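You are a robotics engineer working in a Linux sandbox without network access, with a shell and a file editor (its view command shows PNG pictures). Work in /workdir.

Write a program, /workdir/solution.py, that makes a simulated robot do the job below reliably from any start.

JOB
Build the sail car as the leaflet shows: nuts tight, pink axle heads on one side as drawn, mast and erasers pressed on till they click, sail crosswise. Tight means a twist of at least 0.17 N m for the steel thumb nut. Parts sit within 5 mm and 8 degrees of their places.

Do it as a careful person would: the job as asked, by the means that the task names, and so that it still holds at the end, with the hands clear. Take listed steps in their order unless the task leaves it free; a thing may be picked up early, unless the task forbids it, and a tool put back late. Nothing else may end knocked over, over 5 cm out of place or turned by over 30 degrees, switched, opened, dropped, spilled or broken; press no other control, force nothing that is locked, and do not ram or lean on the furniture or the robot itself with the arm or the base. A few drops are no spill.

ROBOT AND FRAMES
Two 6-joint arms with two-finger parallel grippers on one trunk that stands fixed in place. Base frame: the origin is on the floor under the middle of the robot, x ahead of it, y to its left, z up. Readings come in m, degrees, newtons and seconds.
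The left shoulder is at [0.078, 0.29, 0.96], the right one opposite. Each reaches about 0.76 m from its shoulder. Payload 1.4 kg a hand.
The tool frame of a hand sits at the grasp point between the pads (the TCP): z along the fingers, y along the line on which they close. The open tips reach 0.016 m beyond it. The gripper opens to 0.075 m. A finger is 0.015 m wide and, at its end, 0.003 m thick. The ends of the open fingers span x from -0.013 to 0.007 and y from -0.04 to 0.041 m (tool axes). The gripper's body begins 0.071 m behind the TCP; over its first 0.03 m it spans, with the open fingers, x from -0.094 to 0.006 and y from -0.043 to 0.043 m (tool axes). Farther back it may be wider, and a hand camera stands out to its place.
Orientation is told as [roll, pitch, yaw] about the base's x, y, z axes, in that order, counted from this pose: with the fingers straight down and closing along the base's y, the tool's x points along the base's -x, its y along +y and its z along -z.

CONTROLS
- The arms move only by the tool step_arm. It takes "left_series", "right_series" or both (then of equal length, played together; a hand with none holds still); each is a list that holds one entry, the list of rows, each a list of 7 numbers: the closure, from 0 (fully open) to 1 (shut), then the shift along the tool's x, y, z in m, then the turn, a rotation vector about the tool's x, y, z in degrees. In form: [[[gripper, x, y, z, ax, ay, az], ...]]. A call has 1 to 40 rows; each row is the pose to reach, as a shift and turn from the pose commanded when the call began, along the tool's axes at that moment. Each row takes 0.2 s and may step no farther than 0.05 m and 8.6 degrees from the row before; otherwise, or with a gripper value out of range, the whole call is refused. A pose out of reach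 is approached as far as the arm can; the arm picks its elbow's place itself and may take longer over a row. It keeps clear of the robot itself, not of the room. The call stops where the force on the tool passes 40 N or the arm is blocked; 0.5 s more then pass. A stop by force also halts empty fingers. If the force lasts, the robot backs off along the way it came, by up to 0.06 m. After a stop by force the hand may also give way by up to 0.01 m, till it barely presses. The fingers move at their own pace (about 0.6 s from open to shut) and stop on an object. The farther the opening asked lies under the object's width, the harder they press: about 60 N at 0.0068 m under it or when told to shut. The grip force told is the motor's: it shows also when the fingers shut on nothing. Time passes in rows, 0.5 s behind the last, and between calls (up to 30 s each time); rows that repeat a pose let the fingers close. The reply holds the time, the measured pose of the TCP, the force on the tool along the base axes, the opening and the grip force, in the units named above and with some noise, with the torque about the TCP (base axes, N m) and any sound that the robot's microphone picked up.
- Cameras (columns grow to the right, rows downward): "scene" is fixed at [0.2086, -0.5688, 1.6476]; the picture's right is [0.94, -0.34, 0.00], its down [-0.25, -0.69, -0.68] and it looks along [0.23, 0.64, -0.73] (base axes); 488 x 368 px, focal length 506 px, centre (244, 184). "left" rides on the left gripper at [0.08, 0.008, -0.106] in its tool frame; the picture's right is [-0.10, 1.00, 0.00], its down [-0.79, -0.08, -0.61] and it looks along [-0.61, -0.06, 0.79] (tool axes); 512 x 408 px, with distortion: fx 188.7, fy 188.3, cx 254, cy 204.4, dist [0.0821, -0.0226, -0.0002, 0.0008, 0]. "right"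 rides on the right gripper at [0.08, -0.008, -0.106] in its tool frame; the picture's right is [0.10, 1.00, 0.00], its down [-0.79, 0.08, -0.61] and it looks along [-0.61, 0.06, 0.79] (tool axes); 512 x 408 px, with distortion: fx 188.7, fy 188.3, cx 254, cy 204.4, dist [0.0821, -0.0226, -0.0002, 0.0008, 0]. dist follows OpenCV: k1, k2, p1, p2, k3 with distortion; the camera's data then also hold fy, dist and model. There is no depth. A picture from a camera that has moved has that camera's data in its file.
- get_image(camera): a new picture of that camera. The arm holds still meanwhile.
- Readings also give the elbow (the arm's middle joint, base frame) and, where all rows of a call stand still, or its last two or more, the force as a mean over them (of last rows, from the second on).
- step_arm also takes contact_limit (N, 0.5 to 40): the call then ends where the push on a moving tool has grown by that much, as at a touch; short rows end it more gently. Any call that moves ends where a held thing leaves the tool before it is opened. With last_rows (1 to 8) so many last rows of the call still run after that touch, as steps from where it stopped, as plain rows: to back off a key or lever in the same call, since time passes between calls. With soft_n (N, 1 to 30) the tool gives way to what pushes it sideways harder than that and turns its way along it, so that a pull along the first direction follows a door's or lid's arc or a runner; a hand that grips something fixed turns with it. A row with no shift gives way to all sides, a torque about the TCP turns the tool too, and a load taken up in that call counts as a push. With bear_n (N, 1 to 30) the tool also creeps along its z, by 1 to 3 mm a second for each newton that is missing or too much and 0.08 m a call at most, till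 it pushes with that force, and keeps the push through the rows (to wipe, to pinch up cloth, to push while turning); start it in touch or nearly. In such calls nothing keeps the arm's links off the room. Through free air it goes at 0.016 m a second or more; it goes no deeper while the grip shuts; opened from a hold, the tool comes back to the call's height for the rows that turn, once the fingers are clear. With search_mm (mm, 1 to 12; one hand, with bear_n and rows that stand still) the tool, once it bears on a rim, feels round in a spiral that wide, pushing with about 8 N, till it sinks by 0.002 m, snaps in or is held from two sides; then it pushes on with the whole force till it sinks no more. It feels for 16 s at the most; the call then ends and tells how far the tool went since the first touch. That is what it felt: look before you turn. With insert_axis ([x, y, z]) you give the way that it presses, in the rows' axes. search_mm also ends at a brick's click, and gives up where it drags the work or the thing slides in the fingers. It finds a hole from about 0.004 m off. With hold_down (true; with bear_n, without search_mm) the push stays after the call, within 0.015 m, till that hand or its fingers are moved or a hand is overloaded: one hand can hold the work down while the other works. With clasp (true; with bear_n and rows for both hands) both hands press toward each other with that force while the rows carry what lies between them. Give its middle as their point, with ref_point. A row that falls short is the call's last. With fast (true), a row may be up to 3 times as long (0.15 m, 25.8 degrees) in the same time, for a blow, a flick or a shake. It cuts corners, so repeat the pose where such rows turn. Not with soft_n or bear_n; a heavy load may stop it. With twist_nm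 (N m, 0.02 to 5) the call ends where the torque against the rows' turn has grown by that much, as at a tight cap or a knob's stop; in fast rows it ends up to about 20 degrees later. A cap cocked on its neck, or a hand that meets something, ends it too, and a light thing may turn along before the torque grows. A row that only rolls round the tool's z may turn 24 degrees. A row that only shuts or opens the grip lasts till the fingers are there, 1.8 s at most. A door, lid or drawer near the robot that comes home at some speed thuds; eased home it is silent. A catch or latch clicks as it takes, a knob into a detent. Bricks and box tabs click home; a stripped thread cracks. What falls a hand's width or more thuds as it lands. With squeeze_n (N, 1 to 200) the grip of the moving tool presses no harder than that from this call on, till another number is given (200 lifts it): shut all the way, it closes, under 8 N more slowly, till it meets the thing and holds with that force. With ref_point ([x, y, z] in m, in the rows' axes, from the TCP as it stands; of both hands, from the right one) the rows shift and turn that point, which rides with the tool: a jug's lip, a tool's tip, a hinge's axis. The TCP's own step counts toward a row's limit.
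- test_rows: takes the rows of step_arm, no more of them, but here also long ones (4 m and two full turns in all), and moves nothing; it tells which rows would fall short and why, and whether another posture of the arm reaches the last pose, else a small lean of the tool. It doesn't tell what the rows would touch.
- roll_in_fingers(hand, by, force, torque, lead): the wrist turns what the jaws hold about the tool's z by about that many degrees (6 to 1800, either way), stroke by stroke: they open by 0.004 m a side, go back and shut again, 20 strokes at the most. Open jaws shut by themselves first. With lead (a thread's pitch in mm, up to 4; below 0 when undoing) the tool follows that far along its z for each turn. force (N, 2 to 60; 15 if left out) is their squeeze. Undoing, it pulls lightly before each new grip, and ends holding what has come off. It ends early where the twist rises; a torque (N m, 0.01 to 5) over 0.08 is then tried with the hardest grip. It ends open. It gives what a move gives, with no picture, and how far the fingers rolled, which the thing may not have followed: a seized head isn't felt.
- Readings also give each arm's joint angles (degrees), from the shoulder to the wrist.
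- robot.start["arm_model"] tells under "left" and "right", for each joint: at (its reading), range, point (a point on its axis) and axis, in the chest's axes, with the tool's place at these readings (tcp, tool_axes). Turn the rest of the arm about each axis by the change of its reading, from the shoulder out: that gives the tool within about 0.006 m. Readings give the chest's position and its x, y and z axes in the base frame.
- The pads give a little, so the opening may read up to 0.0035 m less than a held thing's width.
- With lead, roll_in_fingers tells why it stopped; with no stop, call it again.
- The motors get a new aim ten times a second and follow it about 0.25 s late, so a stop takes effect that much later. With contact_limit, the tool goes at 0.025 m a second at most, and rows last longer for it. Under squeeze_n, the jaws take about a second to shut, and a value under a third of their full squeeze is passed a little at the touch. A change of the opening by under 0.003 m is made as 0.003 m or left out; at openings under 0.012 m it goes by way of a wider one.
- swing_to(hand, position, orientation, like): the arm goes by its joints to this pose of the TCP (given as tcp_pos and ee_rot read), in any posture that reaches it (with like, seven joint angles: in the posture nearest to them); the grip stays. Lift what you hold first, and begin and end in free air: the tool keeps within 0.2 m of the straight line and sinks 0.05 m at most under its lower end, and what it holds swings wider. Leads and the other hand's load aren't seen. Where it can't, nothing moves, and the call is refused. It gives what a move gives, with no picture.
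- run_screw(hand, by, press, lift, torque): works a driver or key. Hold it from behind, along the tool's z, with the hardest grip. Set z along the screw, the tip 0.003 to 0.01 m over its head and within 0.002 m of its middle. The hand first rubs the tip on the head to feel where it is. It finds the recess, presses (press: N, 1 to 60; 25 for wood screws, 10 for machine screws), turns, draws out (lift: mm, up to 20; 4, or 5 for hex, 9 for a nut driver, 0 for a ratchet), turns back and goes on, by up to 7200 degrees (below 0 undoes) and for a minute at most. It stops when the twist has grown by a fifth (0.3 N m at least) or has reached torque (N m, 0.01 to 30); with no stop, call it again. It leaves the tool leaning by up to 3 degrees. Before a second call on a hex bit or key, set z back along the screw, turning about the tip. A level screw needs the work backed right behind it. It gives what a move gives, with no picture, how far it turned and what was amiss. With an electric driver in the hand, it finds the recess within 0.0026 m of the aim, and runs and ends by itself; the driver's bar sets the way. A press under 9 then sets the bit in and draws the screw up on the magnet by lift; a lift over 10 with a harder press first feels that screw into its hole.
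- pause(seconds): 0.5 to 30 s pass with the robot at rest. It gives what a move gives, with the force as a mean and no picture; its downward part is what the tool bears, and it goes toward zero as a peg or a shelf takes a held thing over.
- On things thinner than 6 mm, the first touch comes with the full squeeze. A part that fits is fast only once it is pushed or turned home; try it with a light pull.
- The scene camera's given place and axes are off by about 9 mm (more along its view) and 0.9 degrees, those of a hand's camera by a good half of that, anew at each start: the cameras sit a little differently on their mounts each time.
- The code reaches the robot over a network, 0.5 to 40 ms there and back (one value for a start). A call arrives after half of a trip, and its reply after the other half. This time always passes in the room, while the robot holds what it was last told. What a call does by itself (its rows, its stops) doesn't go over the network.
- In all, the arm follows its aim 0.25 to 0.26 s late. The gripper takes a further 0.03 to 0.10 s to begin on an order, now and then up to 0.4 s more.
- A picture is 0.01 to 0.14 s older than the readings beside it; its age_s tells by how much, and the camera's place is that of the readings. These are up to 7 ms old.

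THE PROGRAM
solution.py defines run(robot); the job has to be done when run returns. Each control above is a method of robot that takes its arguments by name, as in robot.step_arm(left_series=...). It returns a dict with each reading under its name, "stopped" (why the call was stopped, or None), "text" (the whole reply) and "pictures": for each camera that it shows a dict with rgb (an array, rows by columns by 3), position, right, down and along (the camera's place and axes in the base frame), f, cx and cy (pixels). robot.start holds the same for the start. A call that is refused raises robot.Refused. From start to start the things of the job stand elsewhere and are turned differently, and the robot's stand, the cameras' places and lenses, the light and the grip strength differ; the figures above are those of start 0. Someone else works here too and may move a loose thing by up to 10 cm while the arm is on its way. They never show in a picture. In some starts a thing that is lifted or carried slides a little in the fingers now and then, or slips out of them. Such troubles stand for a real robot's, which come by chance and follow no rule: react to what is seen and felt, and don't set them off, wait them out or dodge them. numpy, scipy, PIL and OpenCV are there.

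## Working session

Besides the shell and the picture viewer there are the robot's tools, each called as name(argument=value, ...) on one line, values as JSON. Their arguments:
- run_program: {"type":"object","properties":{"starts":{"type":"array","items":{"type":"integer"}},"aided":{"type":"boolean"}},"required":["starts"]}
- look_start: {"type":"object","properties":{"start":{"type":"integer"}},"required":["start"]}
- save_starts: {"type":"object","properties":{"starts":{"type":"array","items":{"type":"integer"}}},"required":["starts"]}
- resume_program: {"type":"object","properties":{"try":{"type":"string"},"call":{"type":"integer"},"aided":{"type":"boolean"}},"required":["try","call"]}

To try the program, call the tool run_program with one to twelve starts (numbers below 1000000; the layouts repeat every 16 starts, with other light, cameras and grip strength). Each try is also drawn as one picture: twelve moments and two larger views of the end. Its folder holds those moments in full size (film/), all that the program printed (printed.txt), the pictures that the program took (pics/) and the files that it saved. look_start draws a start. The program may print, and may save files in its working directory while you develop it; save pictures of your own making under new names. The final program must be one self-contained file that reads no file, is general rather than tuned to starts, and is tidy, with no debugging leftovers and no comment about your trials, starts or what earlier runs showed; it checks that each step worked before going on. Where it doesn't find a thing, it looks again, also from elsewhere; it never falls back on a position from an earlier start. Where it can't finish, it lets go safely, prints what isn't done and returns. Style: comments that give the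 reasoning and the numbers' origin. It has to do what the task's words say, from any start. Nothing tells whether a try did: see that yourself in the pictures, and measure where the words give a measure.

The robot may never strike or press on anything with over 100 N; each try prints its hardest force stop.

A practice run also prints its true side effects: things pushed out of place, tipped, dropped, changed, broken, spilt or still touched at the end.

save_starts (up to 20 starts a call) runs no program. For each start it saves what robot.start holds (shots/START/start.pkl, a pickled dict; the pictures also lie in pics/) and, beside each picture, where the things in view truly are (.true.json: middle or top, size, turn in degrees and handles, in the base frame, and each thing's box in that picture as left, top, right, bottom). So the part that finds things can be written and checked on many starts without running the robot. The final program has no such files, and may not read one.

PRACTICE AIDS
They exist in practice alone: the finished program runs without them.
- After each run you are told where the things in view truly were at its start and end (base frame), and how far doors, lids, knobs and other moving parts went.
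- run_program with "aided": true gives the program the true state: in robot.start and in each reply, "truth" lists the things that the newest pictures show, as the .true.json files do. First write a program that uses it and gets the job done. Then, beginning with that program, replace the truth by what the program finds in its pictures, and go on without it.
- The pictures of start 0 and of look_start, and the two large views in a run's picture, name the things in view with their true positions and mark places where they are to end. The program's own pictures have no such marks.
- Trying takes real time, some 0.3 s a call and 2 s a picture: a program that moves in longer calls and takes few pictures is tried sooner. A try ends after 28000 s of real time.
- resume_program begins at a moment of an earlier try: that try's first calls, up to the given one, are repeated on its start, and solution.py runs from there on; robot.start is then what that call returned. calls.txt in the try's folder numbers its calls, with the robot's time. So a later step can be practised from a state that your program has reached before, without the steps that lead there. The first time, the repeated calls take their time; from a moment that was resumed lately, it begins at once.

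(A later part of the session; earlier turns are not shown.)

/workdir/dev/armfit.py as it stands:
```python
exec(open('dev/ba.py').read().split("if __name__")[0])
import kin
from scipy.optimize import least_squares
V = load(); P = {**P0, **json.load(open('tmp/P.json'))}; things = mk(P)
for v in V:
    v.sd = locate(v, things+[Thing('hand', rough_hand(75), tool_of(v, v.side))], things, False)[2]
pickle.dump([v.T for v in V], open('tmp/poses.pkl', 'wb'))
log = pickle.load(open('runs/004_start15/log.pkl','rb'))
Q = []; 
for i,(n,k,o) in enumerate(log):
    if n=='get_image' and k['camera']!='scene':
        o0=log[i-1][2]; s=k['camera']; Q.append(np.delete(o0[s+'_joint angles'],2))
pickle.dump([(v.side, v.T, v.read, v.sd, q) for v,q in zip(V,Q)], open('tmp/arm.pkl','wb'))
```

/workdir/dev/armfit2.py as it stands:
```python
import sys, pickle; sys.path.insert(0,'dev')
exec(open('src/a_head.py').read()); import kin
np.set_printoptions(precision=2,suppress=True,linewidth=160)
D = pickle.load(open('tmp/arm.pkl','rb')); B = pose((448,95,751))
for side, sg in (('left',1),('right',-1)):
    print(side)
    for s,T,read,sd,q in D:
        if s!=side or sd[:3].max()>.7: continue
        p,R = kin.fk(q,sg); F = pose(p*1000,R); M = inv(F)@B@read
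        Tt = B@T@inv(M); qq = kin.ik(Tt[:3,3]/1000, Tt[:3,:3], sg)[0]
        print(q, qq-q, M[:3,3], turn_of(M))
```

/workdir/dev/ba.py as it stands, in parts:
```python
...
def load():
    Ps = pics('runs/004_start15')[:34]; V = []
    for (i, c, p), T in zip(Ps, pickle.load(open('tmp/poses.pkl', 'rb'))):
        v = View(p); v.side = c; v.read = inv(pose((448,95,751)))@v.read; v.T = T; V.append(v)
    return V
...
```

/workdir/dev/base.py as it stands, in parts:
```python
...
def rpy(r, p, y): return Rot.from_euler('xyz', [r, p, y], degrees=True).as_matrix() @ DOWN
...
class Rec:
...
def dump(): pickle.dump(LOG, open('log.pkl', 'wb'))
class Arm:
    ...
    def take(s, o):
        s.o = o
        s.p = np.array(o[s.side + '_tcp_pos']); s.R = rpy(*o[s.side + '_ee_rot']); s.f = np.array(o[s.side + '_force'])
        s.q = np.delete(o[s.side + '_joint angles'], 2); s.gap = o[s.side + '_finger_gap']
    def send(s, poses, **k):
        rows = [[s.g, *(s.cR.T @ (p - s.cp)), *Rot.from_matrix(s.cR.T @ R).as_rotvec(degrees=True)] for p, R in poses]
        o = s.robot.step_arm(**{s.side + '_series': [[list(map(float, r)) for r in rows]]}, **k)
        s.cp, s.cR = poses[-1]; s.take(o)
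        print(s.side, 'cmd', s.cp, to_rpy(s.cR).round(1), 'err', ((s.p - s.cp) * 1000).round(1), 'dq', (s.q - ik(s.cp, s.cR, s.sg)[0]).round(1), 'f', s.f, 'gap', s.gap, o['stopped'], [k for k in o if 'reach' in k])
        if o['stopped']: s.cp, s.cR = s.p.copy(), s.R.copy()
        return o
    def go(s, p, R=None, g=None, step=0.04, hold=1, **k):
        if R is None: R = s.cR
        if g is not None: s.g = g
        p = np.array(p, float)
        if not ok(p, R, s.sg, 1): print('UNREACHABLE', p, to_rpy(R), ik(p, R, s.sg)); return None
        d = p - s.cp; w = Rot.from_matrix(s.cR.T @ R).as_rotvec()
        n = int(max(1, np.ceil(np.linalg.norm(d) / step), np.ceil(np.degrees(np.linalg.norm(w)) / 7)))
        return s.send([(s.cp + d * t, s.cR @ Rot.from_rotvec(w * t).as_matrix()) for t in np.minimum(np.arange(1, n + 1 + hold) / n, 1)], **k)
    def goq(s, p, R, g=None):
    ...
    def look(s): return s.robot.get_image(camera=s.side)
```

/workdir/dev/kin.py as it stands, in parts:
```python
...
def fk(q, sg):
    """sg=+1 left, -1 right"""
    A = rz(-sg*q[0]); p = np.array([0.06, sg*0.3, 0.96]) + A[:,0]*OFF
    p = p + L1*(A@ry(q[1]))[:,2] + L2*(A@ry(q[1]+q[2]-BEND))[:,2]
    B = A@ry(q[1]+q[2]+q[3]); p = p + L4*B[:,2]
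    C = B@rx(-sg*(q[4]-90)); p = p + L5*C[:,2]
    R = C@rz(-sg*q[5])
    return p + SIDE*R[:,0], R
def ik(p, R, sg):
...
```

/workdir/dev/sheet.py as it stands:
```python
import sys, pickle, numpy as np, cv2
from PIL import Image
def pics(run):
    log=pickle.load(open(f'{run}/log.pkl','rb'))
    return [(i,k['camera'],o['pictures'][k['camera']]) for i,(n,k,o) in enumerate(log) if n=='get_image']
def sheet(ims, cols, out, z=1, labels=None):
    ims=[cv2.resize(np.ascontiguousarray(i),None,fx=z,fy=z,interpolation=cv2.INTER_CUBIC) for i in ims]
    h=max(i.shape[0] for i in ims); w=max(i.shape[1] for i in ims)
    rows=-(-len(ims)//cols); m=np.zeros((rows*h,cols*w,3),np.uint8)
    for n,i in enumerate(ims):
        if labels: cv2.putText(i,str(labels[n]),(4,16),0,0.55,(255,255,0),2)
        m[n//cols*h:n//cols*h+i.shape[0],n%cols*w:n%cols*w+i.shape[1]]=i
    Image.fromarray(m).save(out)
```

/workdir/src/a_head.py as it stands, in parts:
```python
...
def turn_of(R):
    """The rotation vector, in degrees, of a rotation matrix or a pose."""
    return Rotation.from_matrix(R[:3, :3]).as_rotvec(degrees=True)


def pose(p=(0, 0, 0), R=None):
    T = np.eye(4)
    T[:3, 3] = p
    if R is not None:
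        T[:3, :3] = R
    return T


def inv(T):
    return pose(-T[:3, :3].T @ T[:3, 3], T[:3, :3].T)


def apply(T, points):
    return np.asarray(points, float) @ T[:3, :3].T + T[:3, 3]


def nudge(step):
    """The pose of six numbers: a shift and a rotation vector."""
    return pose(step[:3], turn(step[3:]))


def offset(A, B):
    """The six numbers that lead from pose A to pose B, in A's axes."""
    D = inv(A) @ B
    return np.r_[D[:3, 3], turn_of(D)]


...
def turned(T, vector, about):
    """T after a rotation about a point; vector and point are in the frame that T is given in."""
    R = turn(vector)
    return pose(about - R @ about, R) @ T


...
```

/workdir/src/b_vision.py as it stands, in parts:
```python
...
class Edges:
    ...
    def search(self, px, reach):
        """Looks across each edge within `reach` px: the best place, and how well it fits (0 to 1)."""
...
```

```bash
cd /workdir; sed -i "1s/.*/exec(open('dev\/ba.py').read().rsplit('if __name__',1)[0])/" dev/armfit.py; python3 dev/armfit.py; python3 dev/armfit2.py
```

```text
Traceback (most recent call last):
  File "/workdir/dev/armfit.py", line 12, in <module>
    o0=log[i-1][2]; s=k['camera']; Q.append(np.delete(o0[s+'_joint angles'],2))
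                                                      ~~^^^^^^^^^^^^^^^^^^^
KeyError: 'left_joint angles'
Traceback (most recent call last):
  File "/workdir/dev/armfit2.py", line 4, in <module>
    D = pickle.load(open('tmp/arm.pkl','rb')); B = pose((448,95,751))
                    ~~~~^^^^^^^^^^^^^^^^^^^^
FileNotFoundError: [Errno 2] No such file or directory: 'tmp/arm.pkl'
```

```bash
cd /workdir; sed -i "s/o0=log\[i-1\]\[2\];/o0=[l[2] for l in log[:i] if 'left_tcp_pos' in l[2]][-1];/" dev/armfit.py; python3 dev/armfit.py; python3 dev/armfit2.py
```

```text
left
[ -5.   24.3 101.6  43.8  89.3  -4.9] [-1.06  2.11 -3.32  2.82 -1.52 -0.26] [  79.35    6.81 -106.36] [-28.55 -31.26  91.77]
[ -6.6   9.9 133.6   6.8  86.9  -5.7] [-1.05  1.59 -2.56  2.71 -1.7  -0.37] [  79.69    6.35 -106.33] [-28.47 -31.24  91.87]
[-8.9 29.6 98.4 27.2 86.3 -8.2] [-0.94  1.92 -3.56  3.45 -1.71 -0.14] [  78.92    6.31 -106.16] [-28.62 -31.4   91.82]
[-6.4 49.1 66.4 34.3 86.7 -5.7] [-1.06  2.89 -5.63  4.61 -1.8  -0.17] [  79.04    6.56 -106.26] [-28.57 -31.43  91.86]
[-4.4 45.7 86.4  6.7 87.1 -3.1] [-0.88  1.64 -3.56  3.74 -1.51 -0.07] [  79.36    7.05 -106.27] [-28.55 -31.33  91.86]
[  5.3  41.9  71.3  47.4  74.4 -36.7] [-0.87  3.05 -5.53  4.58 -1.27 -0.1 ] [  78.53    6.9  -105.64] [-28.48 -31.28  91.83]
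[ 16.7  36.3  84.8  47.5  68.2 -60.6] [-0.78  2.42 -4.27  4.06 -1.01 -0.12] [  78.18    7.78 -105.86] [-28.42 -31.27  91.86]
[ 11.1  36.6  88.8  37.7  53.7 -63.1] [-0.61  2.04 -4.15  4.38 -1.12 -0.2 ] [  78.72    7.93 -105.27] [-28.36 -31.3   91.9 ]
[ 28.3  29.6  94.3  43.6  74.4 -50.3] [-1.13  1.92 -3.1   3.31 -1.05 -0.38] [  78.31    7.91 -105.33] [-28.37 -31.23  91.79]
[ 22.6  47.2  65.4  46.6  74.9 -34.9] [-0.87  3.21 -5.91  4.99 -1.16 -0.42] [  78.71    7.49 -106.2 ] [-28.47 -31.21  91.84]
[24.  57.7 47.6 69.8 91.7 23.9] [-1.65  3.52 -6.33  4.57 -1.01 -0.82] [  79.26    6.77 -106.55] [-28.51 -31.29  91.81]
[23.8 54.5 54.9 50.9 98.6 22.2] [-1.56  2.89 -5.12  4.16 -1.37 -0.89] [  79.63    6.35 -105.91] [-28.5  -31.34  91.84]
[22.2 52.8 62.3 31.2 97.1 10.1] [-1.25  2.44 -4.69  4.27 -1.52 -0.75] [  79.45    6.8  -105.79] [-28.51 -31.26  91.85]
[26.7 45.1 72.2 63.  90.2 26.6] [-1.8   2.08 -3.24  2.74 -0.76 -0.96] [  79.09    6.58 -106.18] [-28.58 -31.26  91.78]
[ 35.2  19.5 113.1  26.9 103.9  32.7] [-2.27  0.97 -1.29  1.78 -1.49 -1.59] [  79.69    6.86 -106.25] [-28.55 -31.27  91.89]
[ 35.   12.5 131.4   6.5 108.7  30.1] [-2.32  0.68 -1.    1.56 -1.95 -1.81] [  79.45    6.46 -106.23] [-28.55 -31.42  91.92]
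[ 10.9   6.  104.6  65.   91.3  10.9] [-1.56  1.83 -2.02  1.62 -1.17 -0.92] [  79.      6.53 -106.42] [-28.67 -31.35  91.75]
right
[24.7 16.7 98.4 60.8 91.8 24.6] [ 1.8  -1.49  2.31 -2.    0.5  -0.17] [  80.06   -7.62 -106.45] [-30.72 -27.59  81.14]
[22.3 30.7 99.4 45.2 91.8 22.3] [ 1.77 -1.14  2.35 -2.37  0.52 -0.38] [  79.75   -8.1  -107.01] [-30.73 -27.71  81.15]
[ 35.6   2.5 146.    2.4 109.3  30.6] [ 2.68  0.58  0.42 -1.12  1.48  0.26] [  80.04   -8.16 -106.86] [-30.74 -27.74  81.19]
[21.3 42.6 77.  51.1 94.  21.3] [ 1.42 -1.36  2.98 -2.65  0.61 -0.7 ] [  79.9    -7.62 -106.83] [-30.74 -27.72  81.17]
[20.3 37.  91.6 28.6 98.  18.6] [ 1.49 -0.78  2.26 -2.28  0.82 -0.81] [  79.78   -8.07 -106.89] [-30.73 -27.75  81.13]
[ 24.9  29.7 112.5   1.  105.7  19.7] [ 1.35  0.02  1.2  -1.79  1.11 -0.97] [  80.     -8.08 -106.99] [-30.61 -27.66  81.19]
[ 23.8  22.4  95.9  24.6 105.4  19. ] [ 1.5  -0.62  1.91 -2.    1.06 -1.03] [  80.03   -7.5  -106.98] [-30.67 -27.7   81.17]
[ 15.   34.7  90.9  10.7 100.9  11.1] [ 1.2  -0.88  2.61 -2.68  1.1  -1.32] [  79.91   -7.76 -106.71] [-30.62 -27.72  81.25]
[22.9 14.2 94.5 46.1 91.5  3. ] [ 1.43 -1.75  3.02 -2.41  1.11 -0.73] [  80.19   -7.72 -106.46] [-30.62 -27.57  81.13]
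[ 23.   27.4  97.9  37.   72.5 -43.7] [ 0.66 -2.02  3.97 -3.5   0.94 -1.37] [  79.83   -6.9  -106.66] [-30.62 -27.76  81.12]
[ 37.2  38.5  84.2  27.1  71.9 -28.2] [ 0.83 -1.49  3.74 -3.49  1.21 -1.49] [  79.53   -7.34 -106.42] [-30.66 -27.82  81.06]
[ 45.7  45.8  69.9  36.1  77.8 -21.5] [ 1.16 -1.59  4.09 -3.6   1.27 -1.31] [  80.08   -7.43 -106.68] [-30.6  -27.78  81.19]
[ 40.8  46.1  69.9  23.1  80.3 -11. ] [ 1.24 -1.25  3.56 -3.24  1.32 -1.55] [  79.47   -7.09 -106.65] [-30.7  -27.83  81.06]
[33.4 17.7 85.8 66.8 92.2 12.9] [ 2.   -1.6   2.73 -2.21  0.7  -0.28] [  80.04   -7.59 -106.82] [-30.77 -27.73  81.12]
```

```bash
cd /workdir; cat > dev/armfit2.py <<'E'
import sys, pickle; sys.path.insert(0,'dev')
exec(open('src/a_head.py').read()); import kin
from scipy.optimize import least_squares
np.set_printoptions(precision=2,suppress=True,linewidth=160)
D = pickle.load(open('tmp/arm.pkl','rb')); B = pose((448,95,751))
def F(q,sg): p,R=kin.fk(q,sg); return pose(p*1000,R)
def grav(q,sg):
    def U(q):
        T=F(q,sg); a=np.radians(q[1]); b=np.radians(q[1]+q[2]-13.76)
        ze=264*np.cos(a); zw=ze+252*np.cos(b)
        return (1.5*ze/2+1.0*(ze+zw)/2+0.5*zw+1.0*(apply(T,[-40,0,-130])[2]-960))*9.81e-3
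    return np.array([(U(q+.01*d)-U(q-.01*d))/np.radians(.02) for d in np.eye(6)])
for side, sg in (('left',1),('right',-1)):
    S=[d for d in D if d[0]==side and d[3][:3].max()<.7]
    M0=inv(F(S[0][4],sg))@B@S[0][2]
    for name,pr in (('offs',[3,0,0,0,5,0]),('offs+grav',[3,1,0,0,5,0]),('+lin',[3,1,2,0,5,0]),('+base',[3,1,0,0,5,5]),('all',[3,1,2,2,5,5])):
        def res(x):
            x=x.reshape(6,6)*np.array(pr)[:,None]; r=[]
            for s,T,read,sd,q in S:
                q=kin.ik((B@read@inv(M0))[:3,3]/1000,(B@read@inv(M0))[:3,:3],sg)[0] if 0 else q
                dq=x[0]+x[1]*grav(q,sg)+x[2]*np.radians(q-[0,35,90,35,90,0])+x[3]*np.radians(q-[0,35,90,35,90,0])**2
                k=np.array([1,1,1,.1,.1,.1])
                Tp=turned(pose(x[5][:3])@F(q+dq,sg),x[5][3:]*.1,np.array([60,300*sg,960.]))@M0@nudge(x[4]*k)
                r.append(offset(Tp,B@T)/[.3,.3,.3,.1,.1,.1])
            return np.array(r)
        o=least_squares(lambda x: np.r_[res(x).ravel(),x],np.zeros(36))
        r=res(o.x)*[.3,.3,.3,.1,.1,.1]
        print(side,name,'rms',np.sqrt((r**2).mean(0)))
        if name in('offs+grav','all'): print((o.x.reshape(6,6)*np.array(pr)[:,None])[np.array(pr)>0])
E
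python3 dev/armfit2.py
```

```text
left offs rms [2.02 1.49 1.02 0.22 0.22 0.22]
left offs+grav rms [1.94 1.32 0.94 0.29 0.22 0.18]
[[-0.77  1.01  1.22  1.92 -0.64 -0.21]
 [ 0.   -0.    0.51 -0.39 -0.08 -0.03]
 [ 4.    4.47  3.76 -0.96 -4.57 -4.49]]
left +lin rms [0.93 1.03 0.73 0.25 0.23 0.29]
left +base rms [0.59 0.41 0.37 0.11 0.1  0.07]
left all rms [0.56 0.42 0.3  0.1  0.08 0.08]
[[-0.48  0.11  0.27  1.82 -1.28  0.13]
 [ 0.   -0.05  0.   -0.47 -0.25  0.  ]
 [ 0.05 -0.03  0.05  0.07 -0.83 -0.07]
 [-0.44 -0.07  0.14 -0.06 -1.16 -0.18]
 [ 4.11  4.25  1.95 -2.56 -1.79 -2.51]
 [ 7.52  0.53 -3.19  2.61 -9.36  0.13]]
right offs rms [1.21 0.81 0.79 0.19 0.14 0.17]
right offs+grav rms [1.1  0.41 0.61 0.17 0.09 0.2 ]
[[ 0.48 -1.97  1.23 -1.92 -0.   -1.58]
 [ 0.   -0.1  -0.02 -0.48 -1.05  0.01]
 [ 6.07 -5.4  -1.84  4.16 -4.52 -5.65]]
right +lin rms [0.95 0.44 0.49 0.16 0.1  0.17]
right +base rms [0.61 0.24 0.26 0.08 0.11 0.06]
right all rms [0.55 0.17 0.19 0.07 0.09 0.06]
[[ 0.16  1.27 -1.25 -1.63  0.01 -1.85]
 [ 0.    0.1  -0.31  0.02 -0.09 -0.  ]
 [-0.72  0.92  0.18 -0.29 -0.47 -0.13]
 [ 0.91 -0.03 -0.11  0.28  0.69  0.22]
 [ 5.56 -5.82 -1.68  3.18 -1.06 -2.93]
 [-5.19  1.56  1.88 -0.22 -4.98  0.04]]
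```

```bash
cd /workdir
cat > dev/e3.py <<'E'
def run(robot):
    robot = Rec(robot)
    try:
        B = np.array([0.448, 0.095, 0])
        L, R = Arm(robot, 'left'), Arm(robot, 'right')
        def pause(a, t):
            a.take(robot.pause(seconds=t)); print('  pause', t, ((a.p - a.cp) * 1000).round(1), a.f)
        print('CREEP'); R.goq(B + (-0.02, -0.12, 0.86), rpy(0, -20, 0))
        for t in (.5, .5, 1, 2, 4): pause(R, t)
        print('STEPS')
        for d in ((2,0,0),(2,0,0),(-2,0,0),(0,2,0),(0,2,0),(0,-2,0),(0,0,2),(0,0,2),(0,0,-2),(0,0,-1),(0,0,-1)):
            p0 = R.p.copy(); R.go(R.cp + np.array(d) / 1000, hold=0); print('   asked', d, 'moved', ((R.p - p0) * 1000).round(1))
        print('INTEGRAL')
        for tgt, Rt in ((B + (0.05, -0.1, 0.85), rpy(0, -30, 0)), (B + (-0.05, -0.1, 0.80), rpy(0, -10, 0))):
            R.goq(tgt, Rt)
            for i in range(6):
                R.go(R.cp + 0.8 * (tgt - R.p), Rot.from_rotvec(0.8 * Rot.from_matrix(Rt @ R.R.T).as_rotvec()).as_matrix() @ R.cR, hold=1)
                print('   left over', ((R.p - tgt) * 1000).round(1), Rot.from_matrix(R.R @ Rt.T).as_rotvec(degrees=True).round(1))
        print('PRESS'); R.go(R.cp, g=1.0, hold=4); R.look()
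        R.go(B + (-0.05, -0.1, 0.75), contact_limit=8); print(R.o['text']); R.cp, R.cR = R.p.copy(), R.R.copy(); R.look()
        for i in range(5):
            R.go(R.cp - [0, 0, 0.005], hold=2); print('   ', R.p, R.o['right_ft_torque'])
            if R.o['stopped']: break
            if i % 2: R.look()
        R.go(R.p + [0, 0, 0.06], g=0)
        R.goq(B + (-0.15, -0.25, 0.95), rpy(0, -10, 0))
        print('VIEWS')
        for g, pit, yaw in ((0, 10, -10), (1, 10, -10), (0.5, 10, 40), (0.75, 10, -70), (0.3, 10, 85)):
            L.goq(B + (-0.05, 0.09, 0.83), rpy(0, -pit, yaw), g=g); pause(L, 1); L.look()
            R.goq(B + (-0.04, -0.05, 0.86), rpy(0, -35, 40)); R.look()
    finally:
        dump()
E
cat dev/kin.py dev/base.py dev/e3.py > solution.py
```

```text
(no output)
```

run_program(starts=[15])

```text
start 15: the program ran to its end; ended at 78 s after 69 calls; force stops 0; side effects: none; picture: runs/005_start15/film.png
truly, at the start (base frame, m): yellow axle pencil middle [0.328, 0.335, 0.768], turned -12.0 degrees; blue car wheel middle [0.448, 0.285, 0.776], turned 0.0 degrees; blue car wheel middle [0.423, -0.095, 0.776], turned 0.0 degrees; yellow axle pencil middle [0.568, 0.335, 0.768], turned -12.0 degrees; blue car wheel middle [0.448, 0.365, 0.776], turned 0.0 degrees; blue car wheel middle [0.423, -0.175, 0.776], turned 0.0 degrees; green car deck middle [0.333, -0.16, 0.763], turned 0.0 degrees; striped card sail middle [0.568, -0.18, 0.788], turned -90.0 degrees; white hub eraser middle [0.498, -0.095, 0.759], turned 90.0 degrees; white hub eraser middle [0.498, -0.175, 0.759], turned 90.0 degrees; steel thumb nut middle [0.316, 0.146, 0.758], turned -75.0 degrees; steel thumb nut middle [0.317, 0.081, 0.758], turned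 -175.0 degrees; purple mast pencil middle [0.568, -0.075, 0.832], turned -90.0 degrees; orange mast eraser middle [0.563, 0.154, 0.759], turned 73.0 degrees; car chassis middle [0.465, 0.095, 0.784], turned -90.0 degrees; sail car kit board middle [0.448, 0.095, 0.759], turned -90.0 degrees
truly, at the end (base frame, m): yellow axle pencil middle [0.328, 0.335, 0.768], turned -13.0 degrees; blue car wheel middle [0.448, 0.285, 0.776], turned 0.0 degrees; blue car wheel middle [0.423, -0.095, 0.776], turned 0.0 degrees; yellow axle pencil middle [0.568, 0.335, 0.768], turned -13.0 degrees; blue car wheel middle [0.448, 0.365, 0.776], turned 0.0 degrees; blue car wheel middle [0.423, -0.175, 0.776], turned 0.0 degrees; green car deck middle [0.333, -0.16, 0.763], turned 0.0 degrees; striped card sail middle [0.568, -0.18, 0.788], turned -90.0 degrees; white hub eraser middle [0.498, -0.095, 0.759], turned 90.0 degrees; white hub eraser middle [0.498, -0.175, 0.759], turned 90.0 degrees; steel thumb nut middle [0.316, 0.146, 0.758], turned -75.0 degrees; steel thumb nut middle [0.317, 0.081, 0.758], turned -175.0 degrees; purple mast pencil middle [0.568, -0.075, 0.832], turned -90.0 degrees; orange mast eraser middle [0.563, 0.154, 0.759], turned 73.0 degrees; car chassis middle [0.465, 0.095, 0.784], turned -90.0 degrees; sail car kit board middle [0.448, 0.095, 0.759], turned -90.0 degrees
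ght cmd [ 0.3985 -0.0042  0.7534] [ 0.2 -9.9  0.1] err [-0.1  0.8 13.6] dq [ 0.  -1.6 -0.5  1.9  0.  -0.1] f [-2.5 -3.7  6.1] gap 0.0 None []
    [ 0.3984 -0.0034  0.767 ] [0.08, -0.1, -0.06]
right cmd [ 0.3985 -0.0042  0.7484] [ 0.2 -9.9  0.1] err [ 0.2  0.2 18.4] dq [ 0.  -2.1 -0.7  2.6  0.  -0.1] f [-3.5 -2.6  6.7] gap 0.0 None []
    [ 0.3987 -0.004   0.7668] [0.03, -0.08, -0.05]
right cmd [ 0.3985 -0.0042  0.7434] [ 0.2 -9.9  0.1] err [-0.1  0.5 23.2] dq [ 0.1 -2.6 -0.8  3.4  0.  -0.1] f [-1.2 -1.6  9.9] gap 0.0 None []
    [ 0.3984 -0.0037  0.7666] [-0.04, -0.03, -0.05]
right cmd [ 0.3984 -0.0037  0.8266] [ 0.2 -9.9  0.1] err [-0.9  0.9 -4.9] dq [ 0.1  0.1  1.1 -1.4 -0.2 -0. ] f [ 1.   0.8 -0.4] gap 0.0751 None []
right cmd [ 0.298 -0.155  0.95 ] [  0. -10.   0.] err [ 1.9  2.2 -2.5] dq [ 0.3  0.3  0.4 -1.   0.2  0.1] f [1.7 2.  0.4] gap 0.0751 None []
VIEWS
left cmd [0.398 0.185 0.83 ] [  0. -10. -10.] err [ 1.1 -0.4  2.8] dq [-0.1 -0.3 -0.2  0.1 -0.2 -0.1] f [-1.  -0.3  1. ] gap 0.0751 None []
  pause 1 [ 1.1 -0.4  2.8] [-1.3  0.6 -0.2]
right cmd [0.408 0.045 0.86 ] [  0. -35.  40.] err [-1.1 -2.1 -0.8] dq [-0.  -0.1  0.4  0.2  0.4  0.3] f [-1.9 -2.8  0.4] gap 0.0751 None []
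left cmd [0.398 0.185 0.83 ] [  0. -10. -10.] err [0.9 0.1 1.2] dq [-0.2 -0.2  0.  -0.2 -0.1 -0.2] f [ 0.9 -0.7  0.9] gap 0.0 None []
  pause 1 [0.9 0.2 1.1] [ 0.6 -1.1  0.1]
right cmd [0.408 0.045 0.86 ] [  0. -35.  40.] err [-1.2 -1.7 -0.8] dq [ 0.1 -0.1  0.3  0.1  0.5  0.3] f [-1.5 -2.3  0.2] gap 0.0751 None []
left cmd [0.398 0.185 0.83 ] [ -0. -10.  40.] err [ 0.3 -1.8 -1.3] dq [ 0.1  0.2  0.1 -0.5 -0.3 -0.1] f [ 0.6 -0.7 -0.8] gap 0.038 None []
  pause 1 [ 0.3 -1.8 -1.2] [ 0.5 -0.5 -0.3]
right cmd [0.408 0.045 0.86 ] [  0. -35.  40.] err [-1.  -1.7 -0.6] dq [ 0.1 -0.1  0.3  0.1  0.4  0.3] f [-1.9 -1.   0. ] gap 0.0751 None []
left cmd [0.398 0.185 0.83 ] [ -0. -10. -70.] err [ 0.5  1.3 -0.2] dq [-0.   0.  -0.  -0.1  0.3  0.1] f [-3.1  1.7  1. ] gap 0.0191 None []
  pause 1 [ 0.5  1.5 -0.1] [-1.3  0.6 -1.1]
right cmd [0.408 0.045 0.86 ] [  0. -35.  40.] err [-0.7 -1.6 -0.5] dq [ 0.1 -0.1  0.3  0.1  0.4  0.3] f [-1.3 -2.1  0.1] gap 0.0751 None []
left cmd [0.398 0.185 0.83 ] [  0. -10.  85.] err [-25.   -3.4   1.2] dq [ 0.7 -0.3  0.5  3.9 -1.9 -4.4] f [-4.2  0.8  2.2] gap 0.052 None []
  pause 1 [-25.   -3.3   1.2] [-4.   0.6  1.3]
right cmd [0.408 0.045 0.86 ] [  0. -35.  40.] err [ 13.8 -10.2   1.4] dq [-1.1 -0.   0.4 -1.3  2.5  0.1] f [ 2.9 -1.9 -1.2] gap 0.0747 None []
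```

```bash
cd /workdir; sed -n '1,75p' runs/005_start15/printed.txt | grep -v '^left_\|^chest\|cmd' | cut -c1-200; grep -n cmd runs/005_start15/printed.txt | sed -n '27,31p' | cut -c1-260; python3 - <<'E'
import sys; sys.path.insert(0,'dev')
from sheet import *
P=pics('runs/005_start15')
print(len(P))
f=lambda im: (255*(im/255.)**0.55).astype(np.uint8)
sheet([f(P[k][2]['rgb']) for k in (5,7,9,11)],2,'tmp/a.png',1.7)
E
```

```text
CREEP
  pause 0.5 [-0.6 -0.4  1. ] [-1.1 -1.2  0.4]
  pause 0.5 [-0.5 -0.4  1. ] [-1.2 -0.5  0.7]
  pause 1 [-0.5 -0.4  1. ] [-1.6 -1.4 -0.3]
  pause 2 [-0.5 -0.3  1. ] [-0.9 -1.1  0.2]
  pause 4 [-0.4 -0.3  1. ] [-0.9 -0.5  0.8]
STEPS
   asked (2, 0, 0) moved [ 0.8  0.1 -0.7]
   asked (2, 0, 0) moved [1.8 0.3 0.1]
   asked (-2, 0, 0) moved [-0.4  0.4  0.1]
   asked (0, 2, 0) moved [-0.9  0.7 -0.1]
   asked (0, 2, 0) moved [1.6 1.8 0.1]
   asked (0, -2, 0) moved [ 0.  -0.1  0. ]
   asked (0, 0, 2) moved [ 0.5 -0.6  0.6]
   asked (0, 0, 2) moved [-0.6 -1.2  0.1]
   asked (0, 0, -2) moved [0.1 0.3 0. ]
   asked (0, 0, -1) moved [-0.5  0.2 -0.3]
   asked (0, 0, -1) moved [-0.2  0.1 -1. ]
INTEGRAL
   left over [0.4 0.6 1.4] [ 0.2  0.2 -0. ]
   left over [-0.1  0.1 -0.5] [0. 0. 0.]
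   left over [-0.1  0.1 -0.6] [0.  0.  0.1]
   left over [ 0.1 -0.2 -0.6] [-0.1 -0.   0. ]
   left over [ 0.2 -0.4 -0.5] [-0.1  0.  -0.1]
   left over [ 0.  -0.1 -0.5] [-0.1 -0.   0. ]
   left over [-0.6 -0.6 -1.1] [-0.2  0.1 -0.2]
   left over [0.  0.3 1. ] [ 0.   0.1 -0.2]
   left over [0.3 0.1 0.5] [-0.1  0.1 -0. ]
   left over [0.3 0.2 0.2] [-0.1  0.1  0.1]
   left over [-0.6 -0.6 -1.5] [ 0.1  0.3 -0.1]
   left over [-1.  -0.6 -1.5] [0.  0.3 0. ]
PRESS
time_s: 40.7
right_tcp_pos: [0.3985, -0.0042, 0.7684]
right_ee_rot: [0.2, -9.9, 0.1]
right_force: [0.0, 0.3, 0.1]
right_ft_torque: [0.01, 0.06, 0.01]
right_finger_gap: 0.0
right_grasp_force: 37.4
59:right cmd [ 0.3966 -0.0045  0.8007] [  0.1 -10.    0.2] err [ 0.7 -0.8 -0.9] dq [-0.2  0.2 -0.2  0.1 -0.1 -0. ] f [ 0.  -0.6  0.5] gap 0.0 None []
60:right cmd [ 0.398 -0.005  0.75 ] [  0.1 -10.    0.2] err [ 0.5  0.8 18.4] dq [-0.  -1.9 -1.1  3.  -0.1  0.1] f [0.  0.3 0.1] gap 0.0 stopped in row 3 (right hand): the force on the tool changed by as much as was asked; the commanded pose now lies on the row
82:right cmd [ 0.3985 -0.0042  0.7634] [ 0.2 -9.9  0.1] err [-0.1  0.8  4.1] dq [ 0.  -0.5 -0.   0.4  0.  -0.1] f [-0.1  0.   2.8] gap 0.0 None []
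84:right cmd [ 0.3985 -0.0042  0.7584] [ 0.2 -9.9  0.1] err [-0.1  0.7  8.9] dq [ 0.  -1.  -0.2  1.1  0.  -0.1] f [-1.1 -0.9  3.4] gap 0.0 None []
86:right cmd [ 0.3985 -0.0042  0.7534] [ 0.2 -9.9  0.1] err [-0.1  0.8 13.6] dq [ 0.  -1.6 -0.5  1.9  0.  -0.1] f [-2.5 -3.7  6.1] gap 0.0 None []
14
```

View /workdir/tmp/a.png

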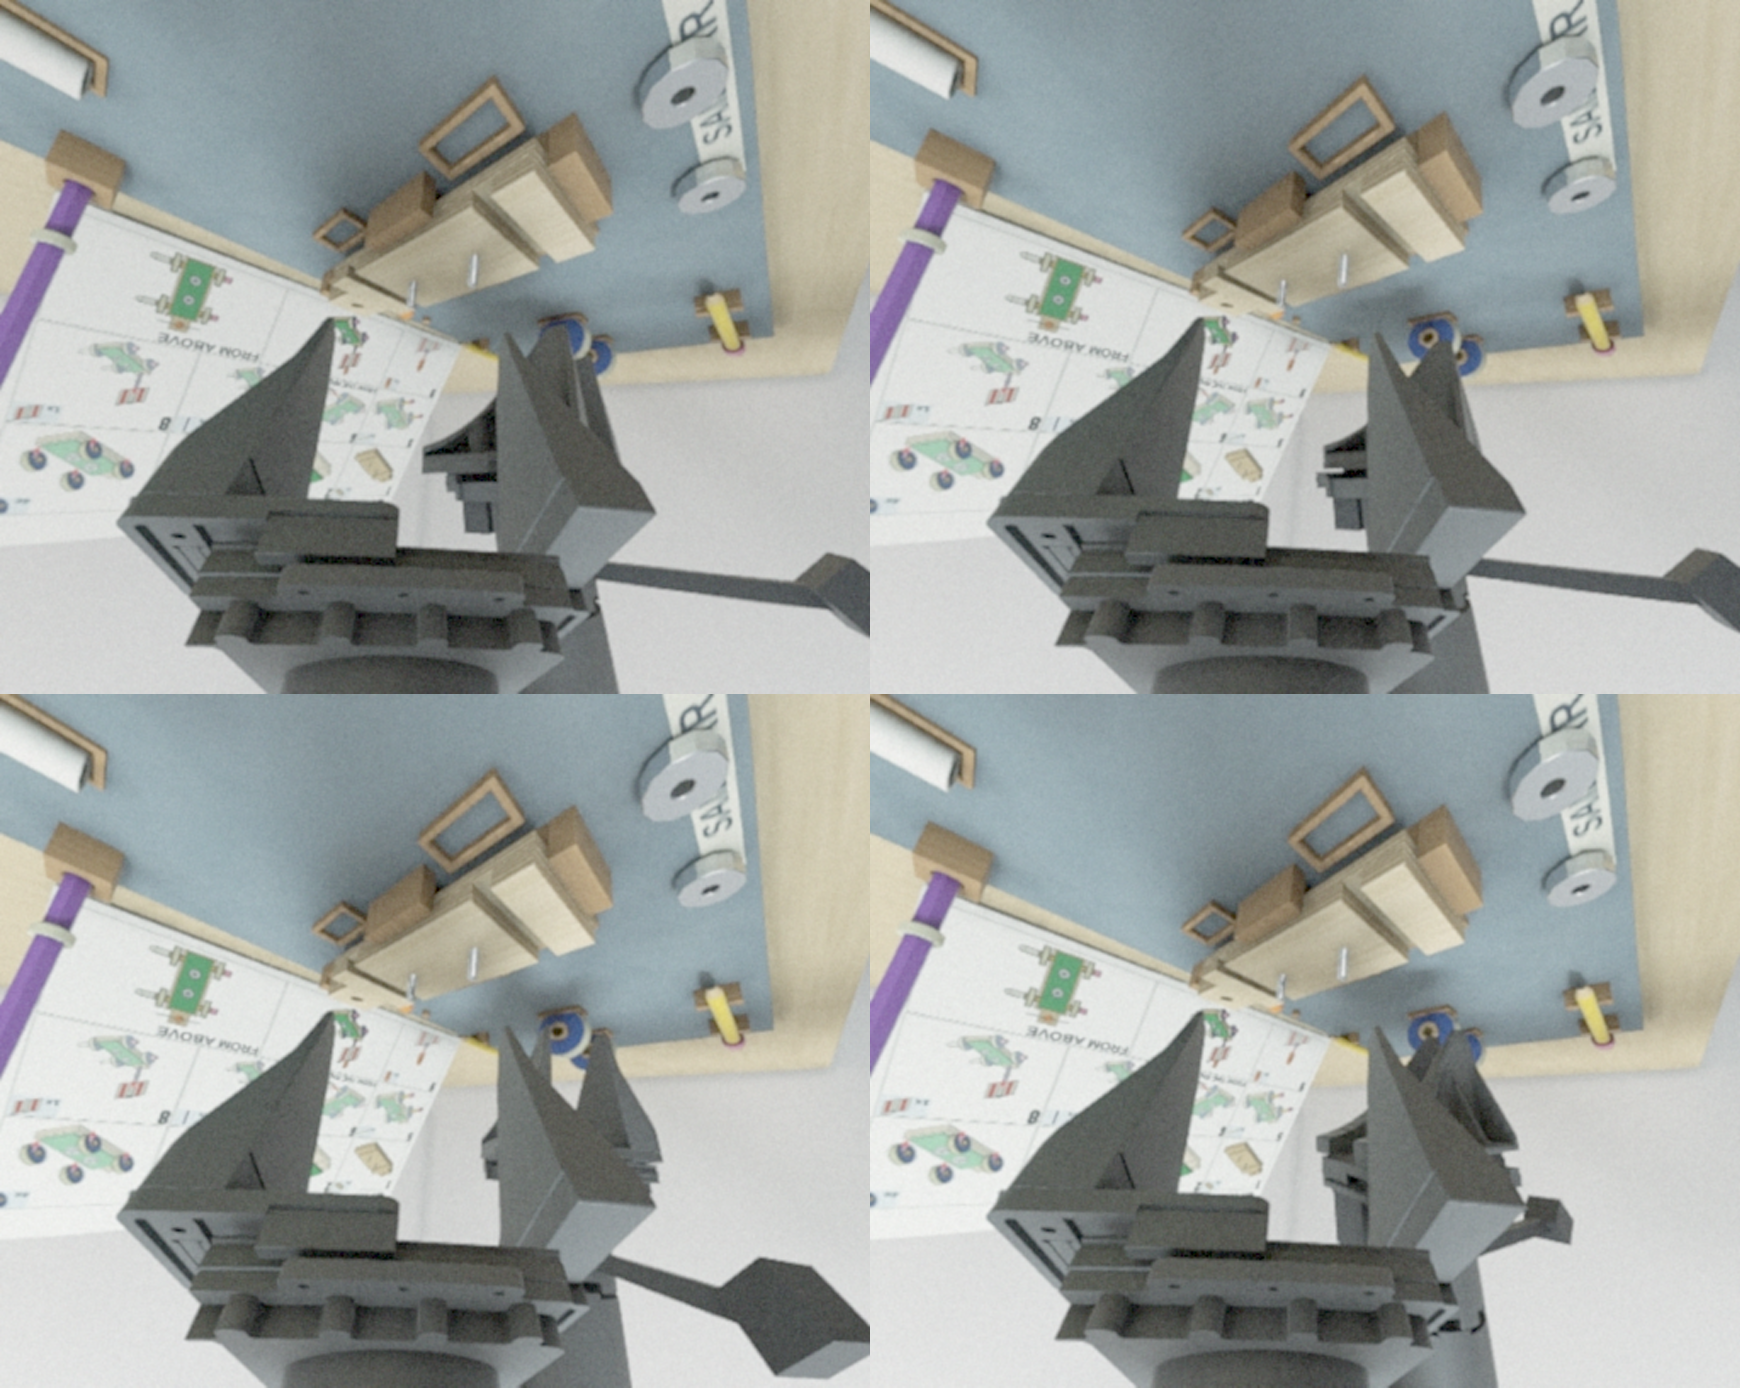

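```bash
cd /workdir
python3 - <<'E'
import sys, pickle; sys.path.insert(0,'dev')
exec(open('src/a_head.py').read()); import kin, re
np.set_printoptions(precision=2,suppress=True,linewidth=160)
def F(q,sg): p,R=kin.fk(q,sg); return pose(p*1000,R)
def jac(q,sg):
    T=F(q,sg); return np.array([np.r_[(F(q+.01*d,sg)[:3,3]-T[:3,3])/1000, np.radians(turn_of(F(q+.01*d,sg)[:3,:3]@T[:3,:3].T))]/np.radians(.01) for d in np.eye(6)]).T
rows=[]
for run in ('004_start15','005_start15'):
    log=[l for l in pickle.load(open(f'runs/{run}/log.pkl','rb')) if l[0]=='step_arm']
    lines=[l for l in open(f'runs/{run}/printed.txt') if ' cmd ' in l]
    for (n,k,o),l in zip(log,lines):
        if o['stopped']: continue
        s=l.split()[0]; sg=1 if s=='left' else -1
        dq=np.array(re.search(r'dq \[(.*?)\]',l).group(1).split(),float); q=np.delete(o[s+'_joint angles'],2)
        rows.append((np.radians(dq), jac(q,sg).T@np.r_[o[s+'_force'],o[s+'_ft_torque']]))
d=np.array([r[0] for r in rows]); t=np.array([r[1] for r in rows])
for j in range(6):
    A=np.c_[d[:,j],np.ones(len(d))]; x=np.linalg.lstsq(A,t[:,j],rcond=None)[0]; print(j,x,'res',np.std(t[:,j]-A@x).round(2), 'dq sd',np.degrees(d[:,j].std()).round(2))
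print([l[2]['stopped'] for l in log if l[2]['stopped']])
from sheet import *
p=pics('runs/003_start0')[6][2]
im=p['rgb']; g=cv2.resize(im,None,fx=4,fy=4,interpolation=cv2.INTER_CUBIC)
m=(g.astype(int).sum(2)<370).astype(np.uint8); m[:680]=0
cs,_=cv2.findContours(m,cv2.RETR_EXTERNAL,cv2.CHAIN_APPROX_NONE); c=max(cs,key=len); a=cv2.approxPolyDP(c,2.0,True)[:,0]
g=(255*(g/255.)**.5).astype(np.uint8)
for i,q in enumerate(a):
    cv2.circle(g,tuple(map(int,q)),3,(255,0,0),-1); cv2.putText(g,str(i),(int(q[0])+5,int(q[1])-3),0,.55,(255,255,0),2)
pickle.dump(((a+.5)/4-.5,p),open('tmp/sil.pkl','wb'))
Image.fromarray(g[660:,280:1800]).save('tmp/a.png')
E
```

```text
0 [35.82  0.  ] res 0.33 dq sd 0.21
1 [42.09 -0.07] res 0.61 dq sd 0.55
2 [41.78  0.15] res 0.97 dq sd 0.5
3 [4.19 0.13] res 0.75 dq sd 0.81
4 [8.86 0.01] res 0.11 dq sd 0.44
5 [ 7.23 -0.01] res 0.09 dq sd 0.53
["stopped in row 3 (right hand): the force on the tool changed by as much as was asked; the commanded pose now lies on the row's line, as far along as the tool got"]
```

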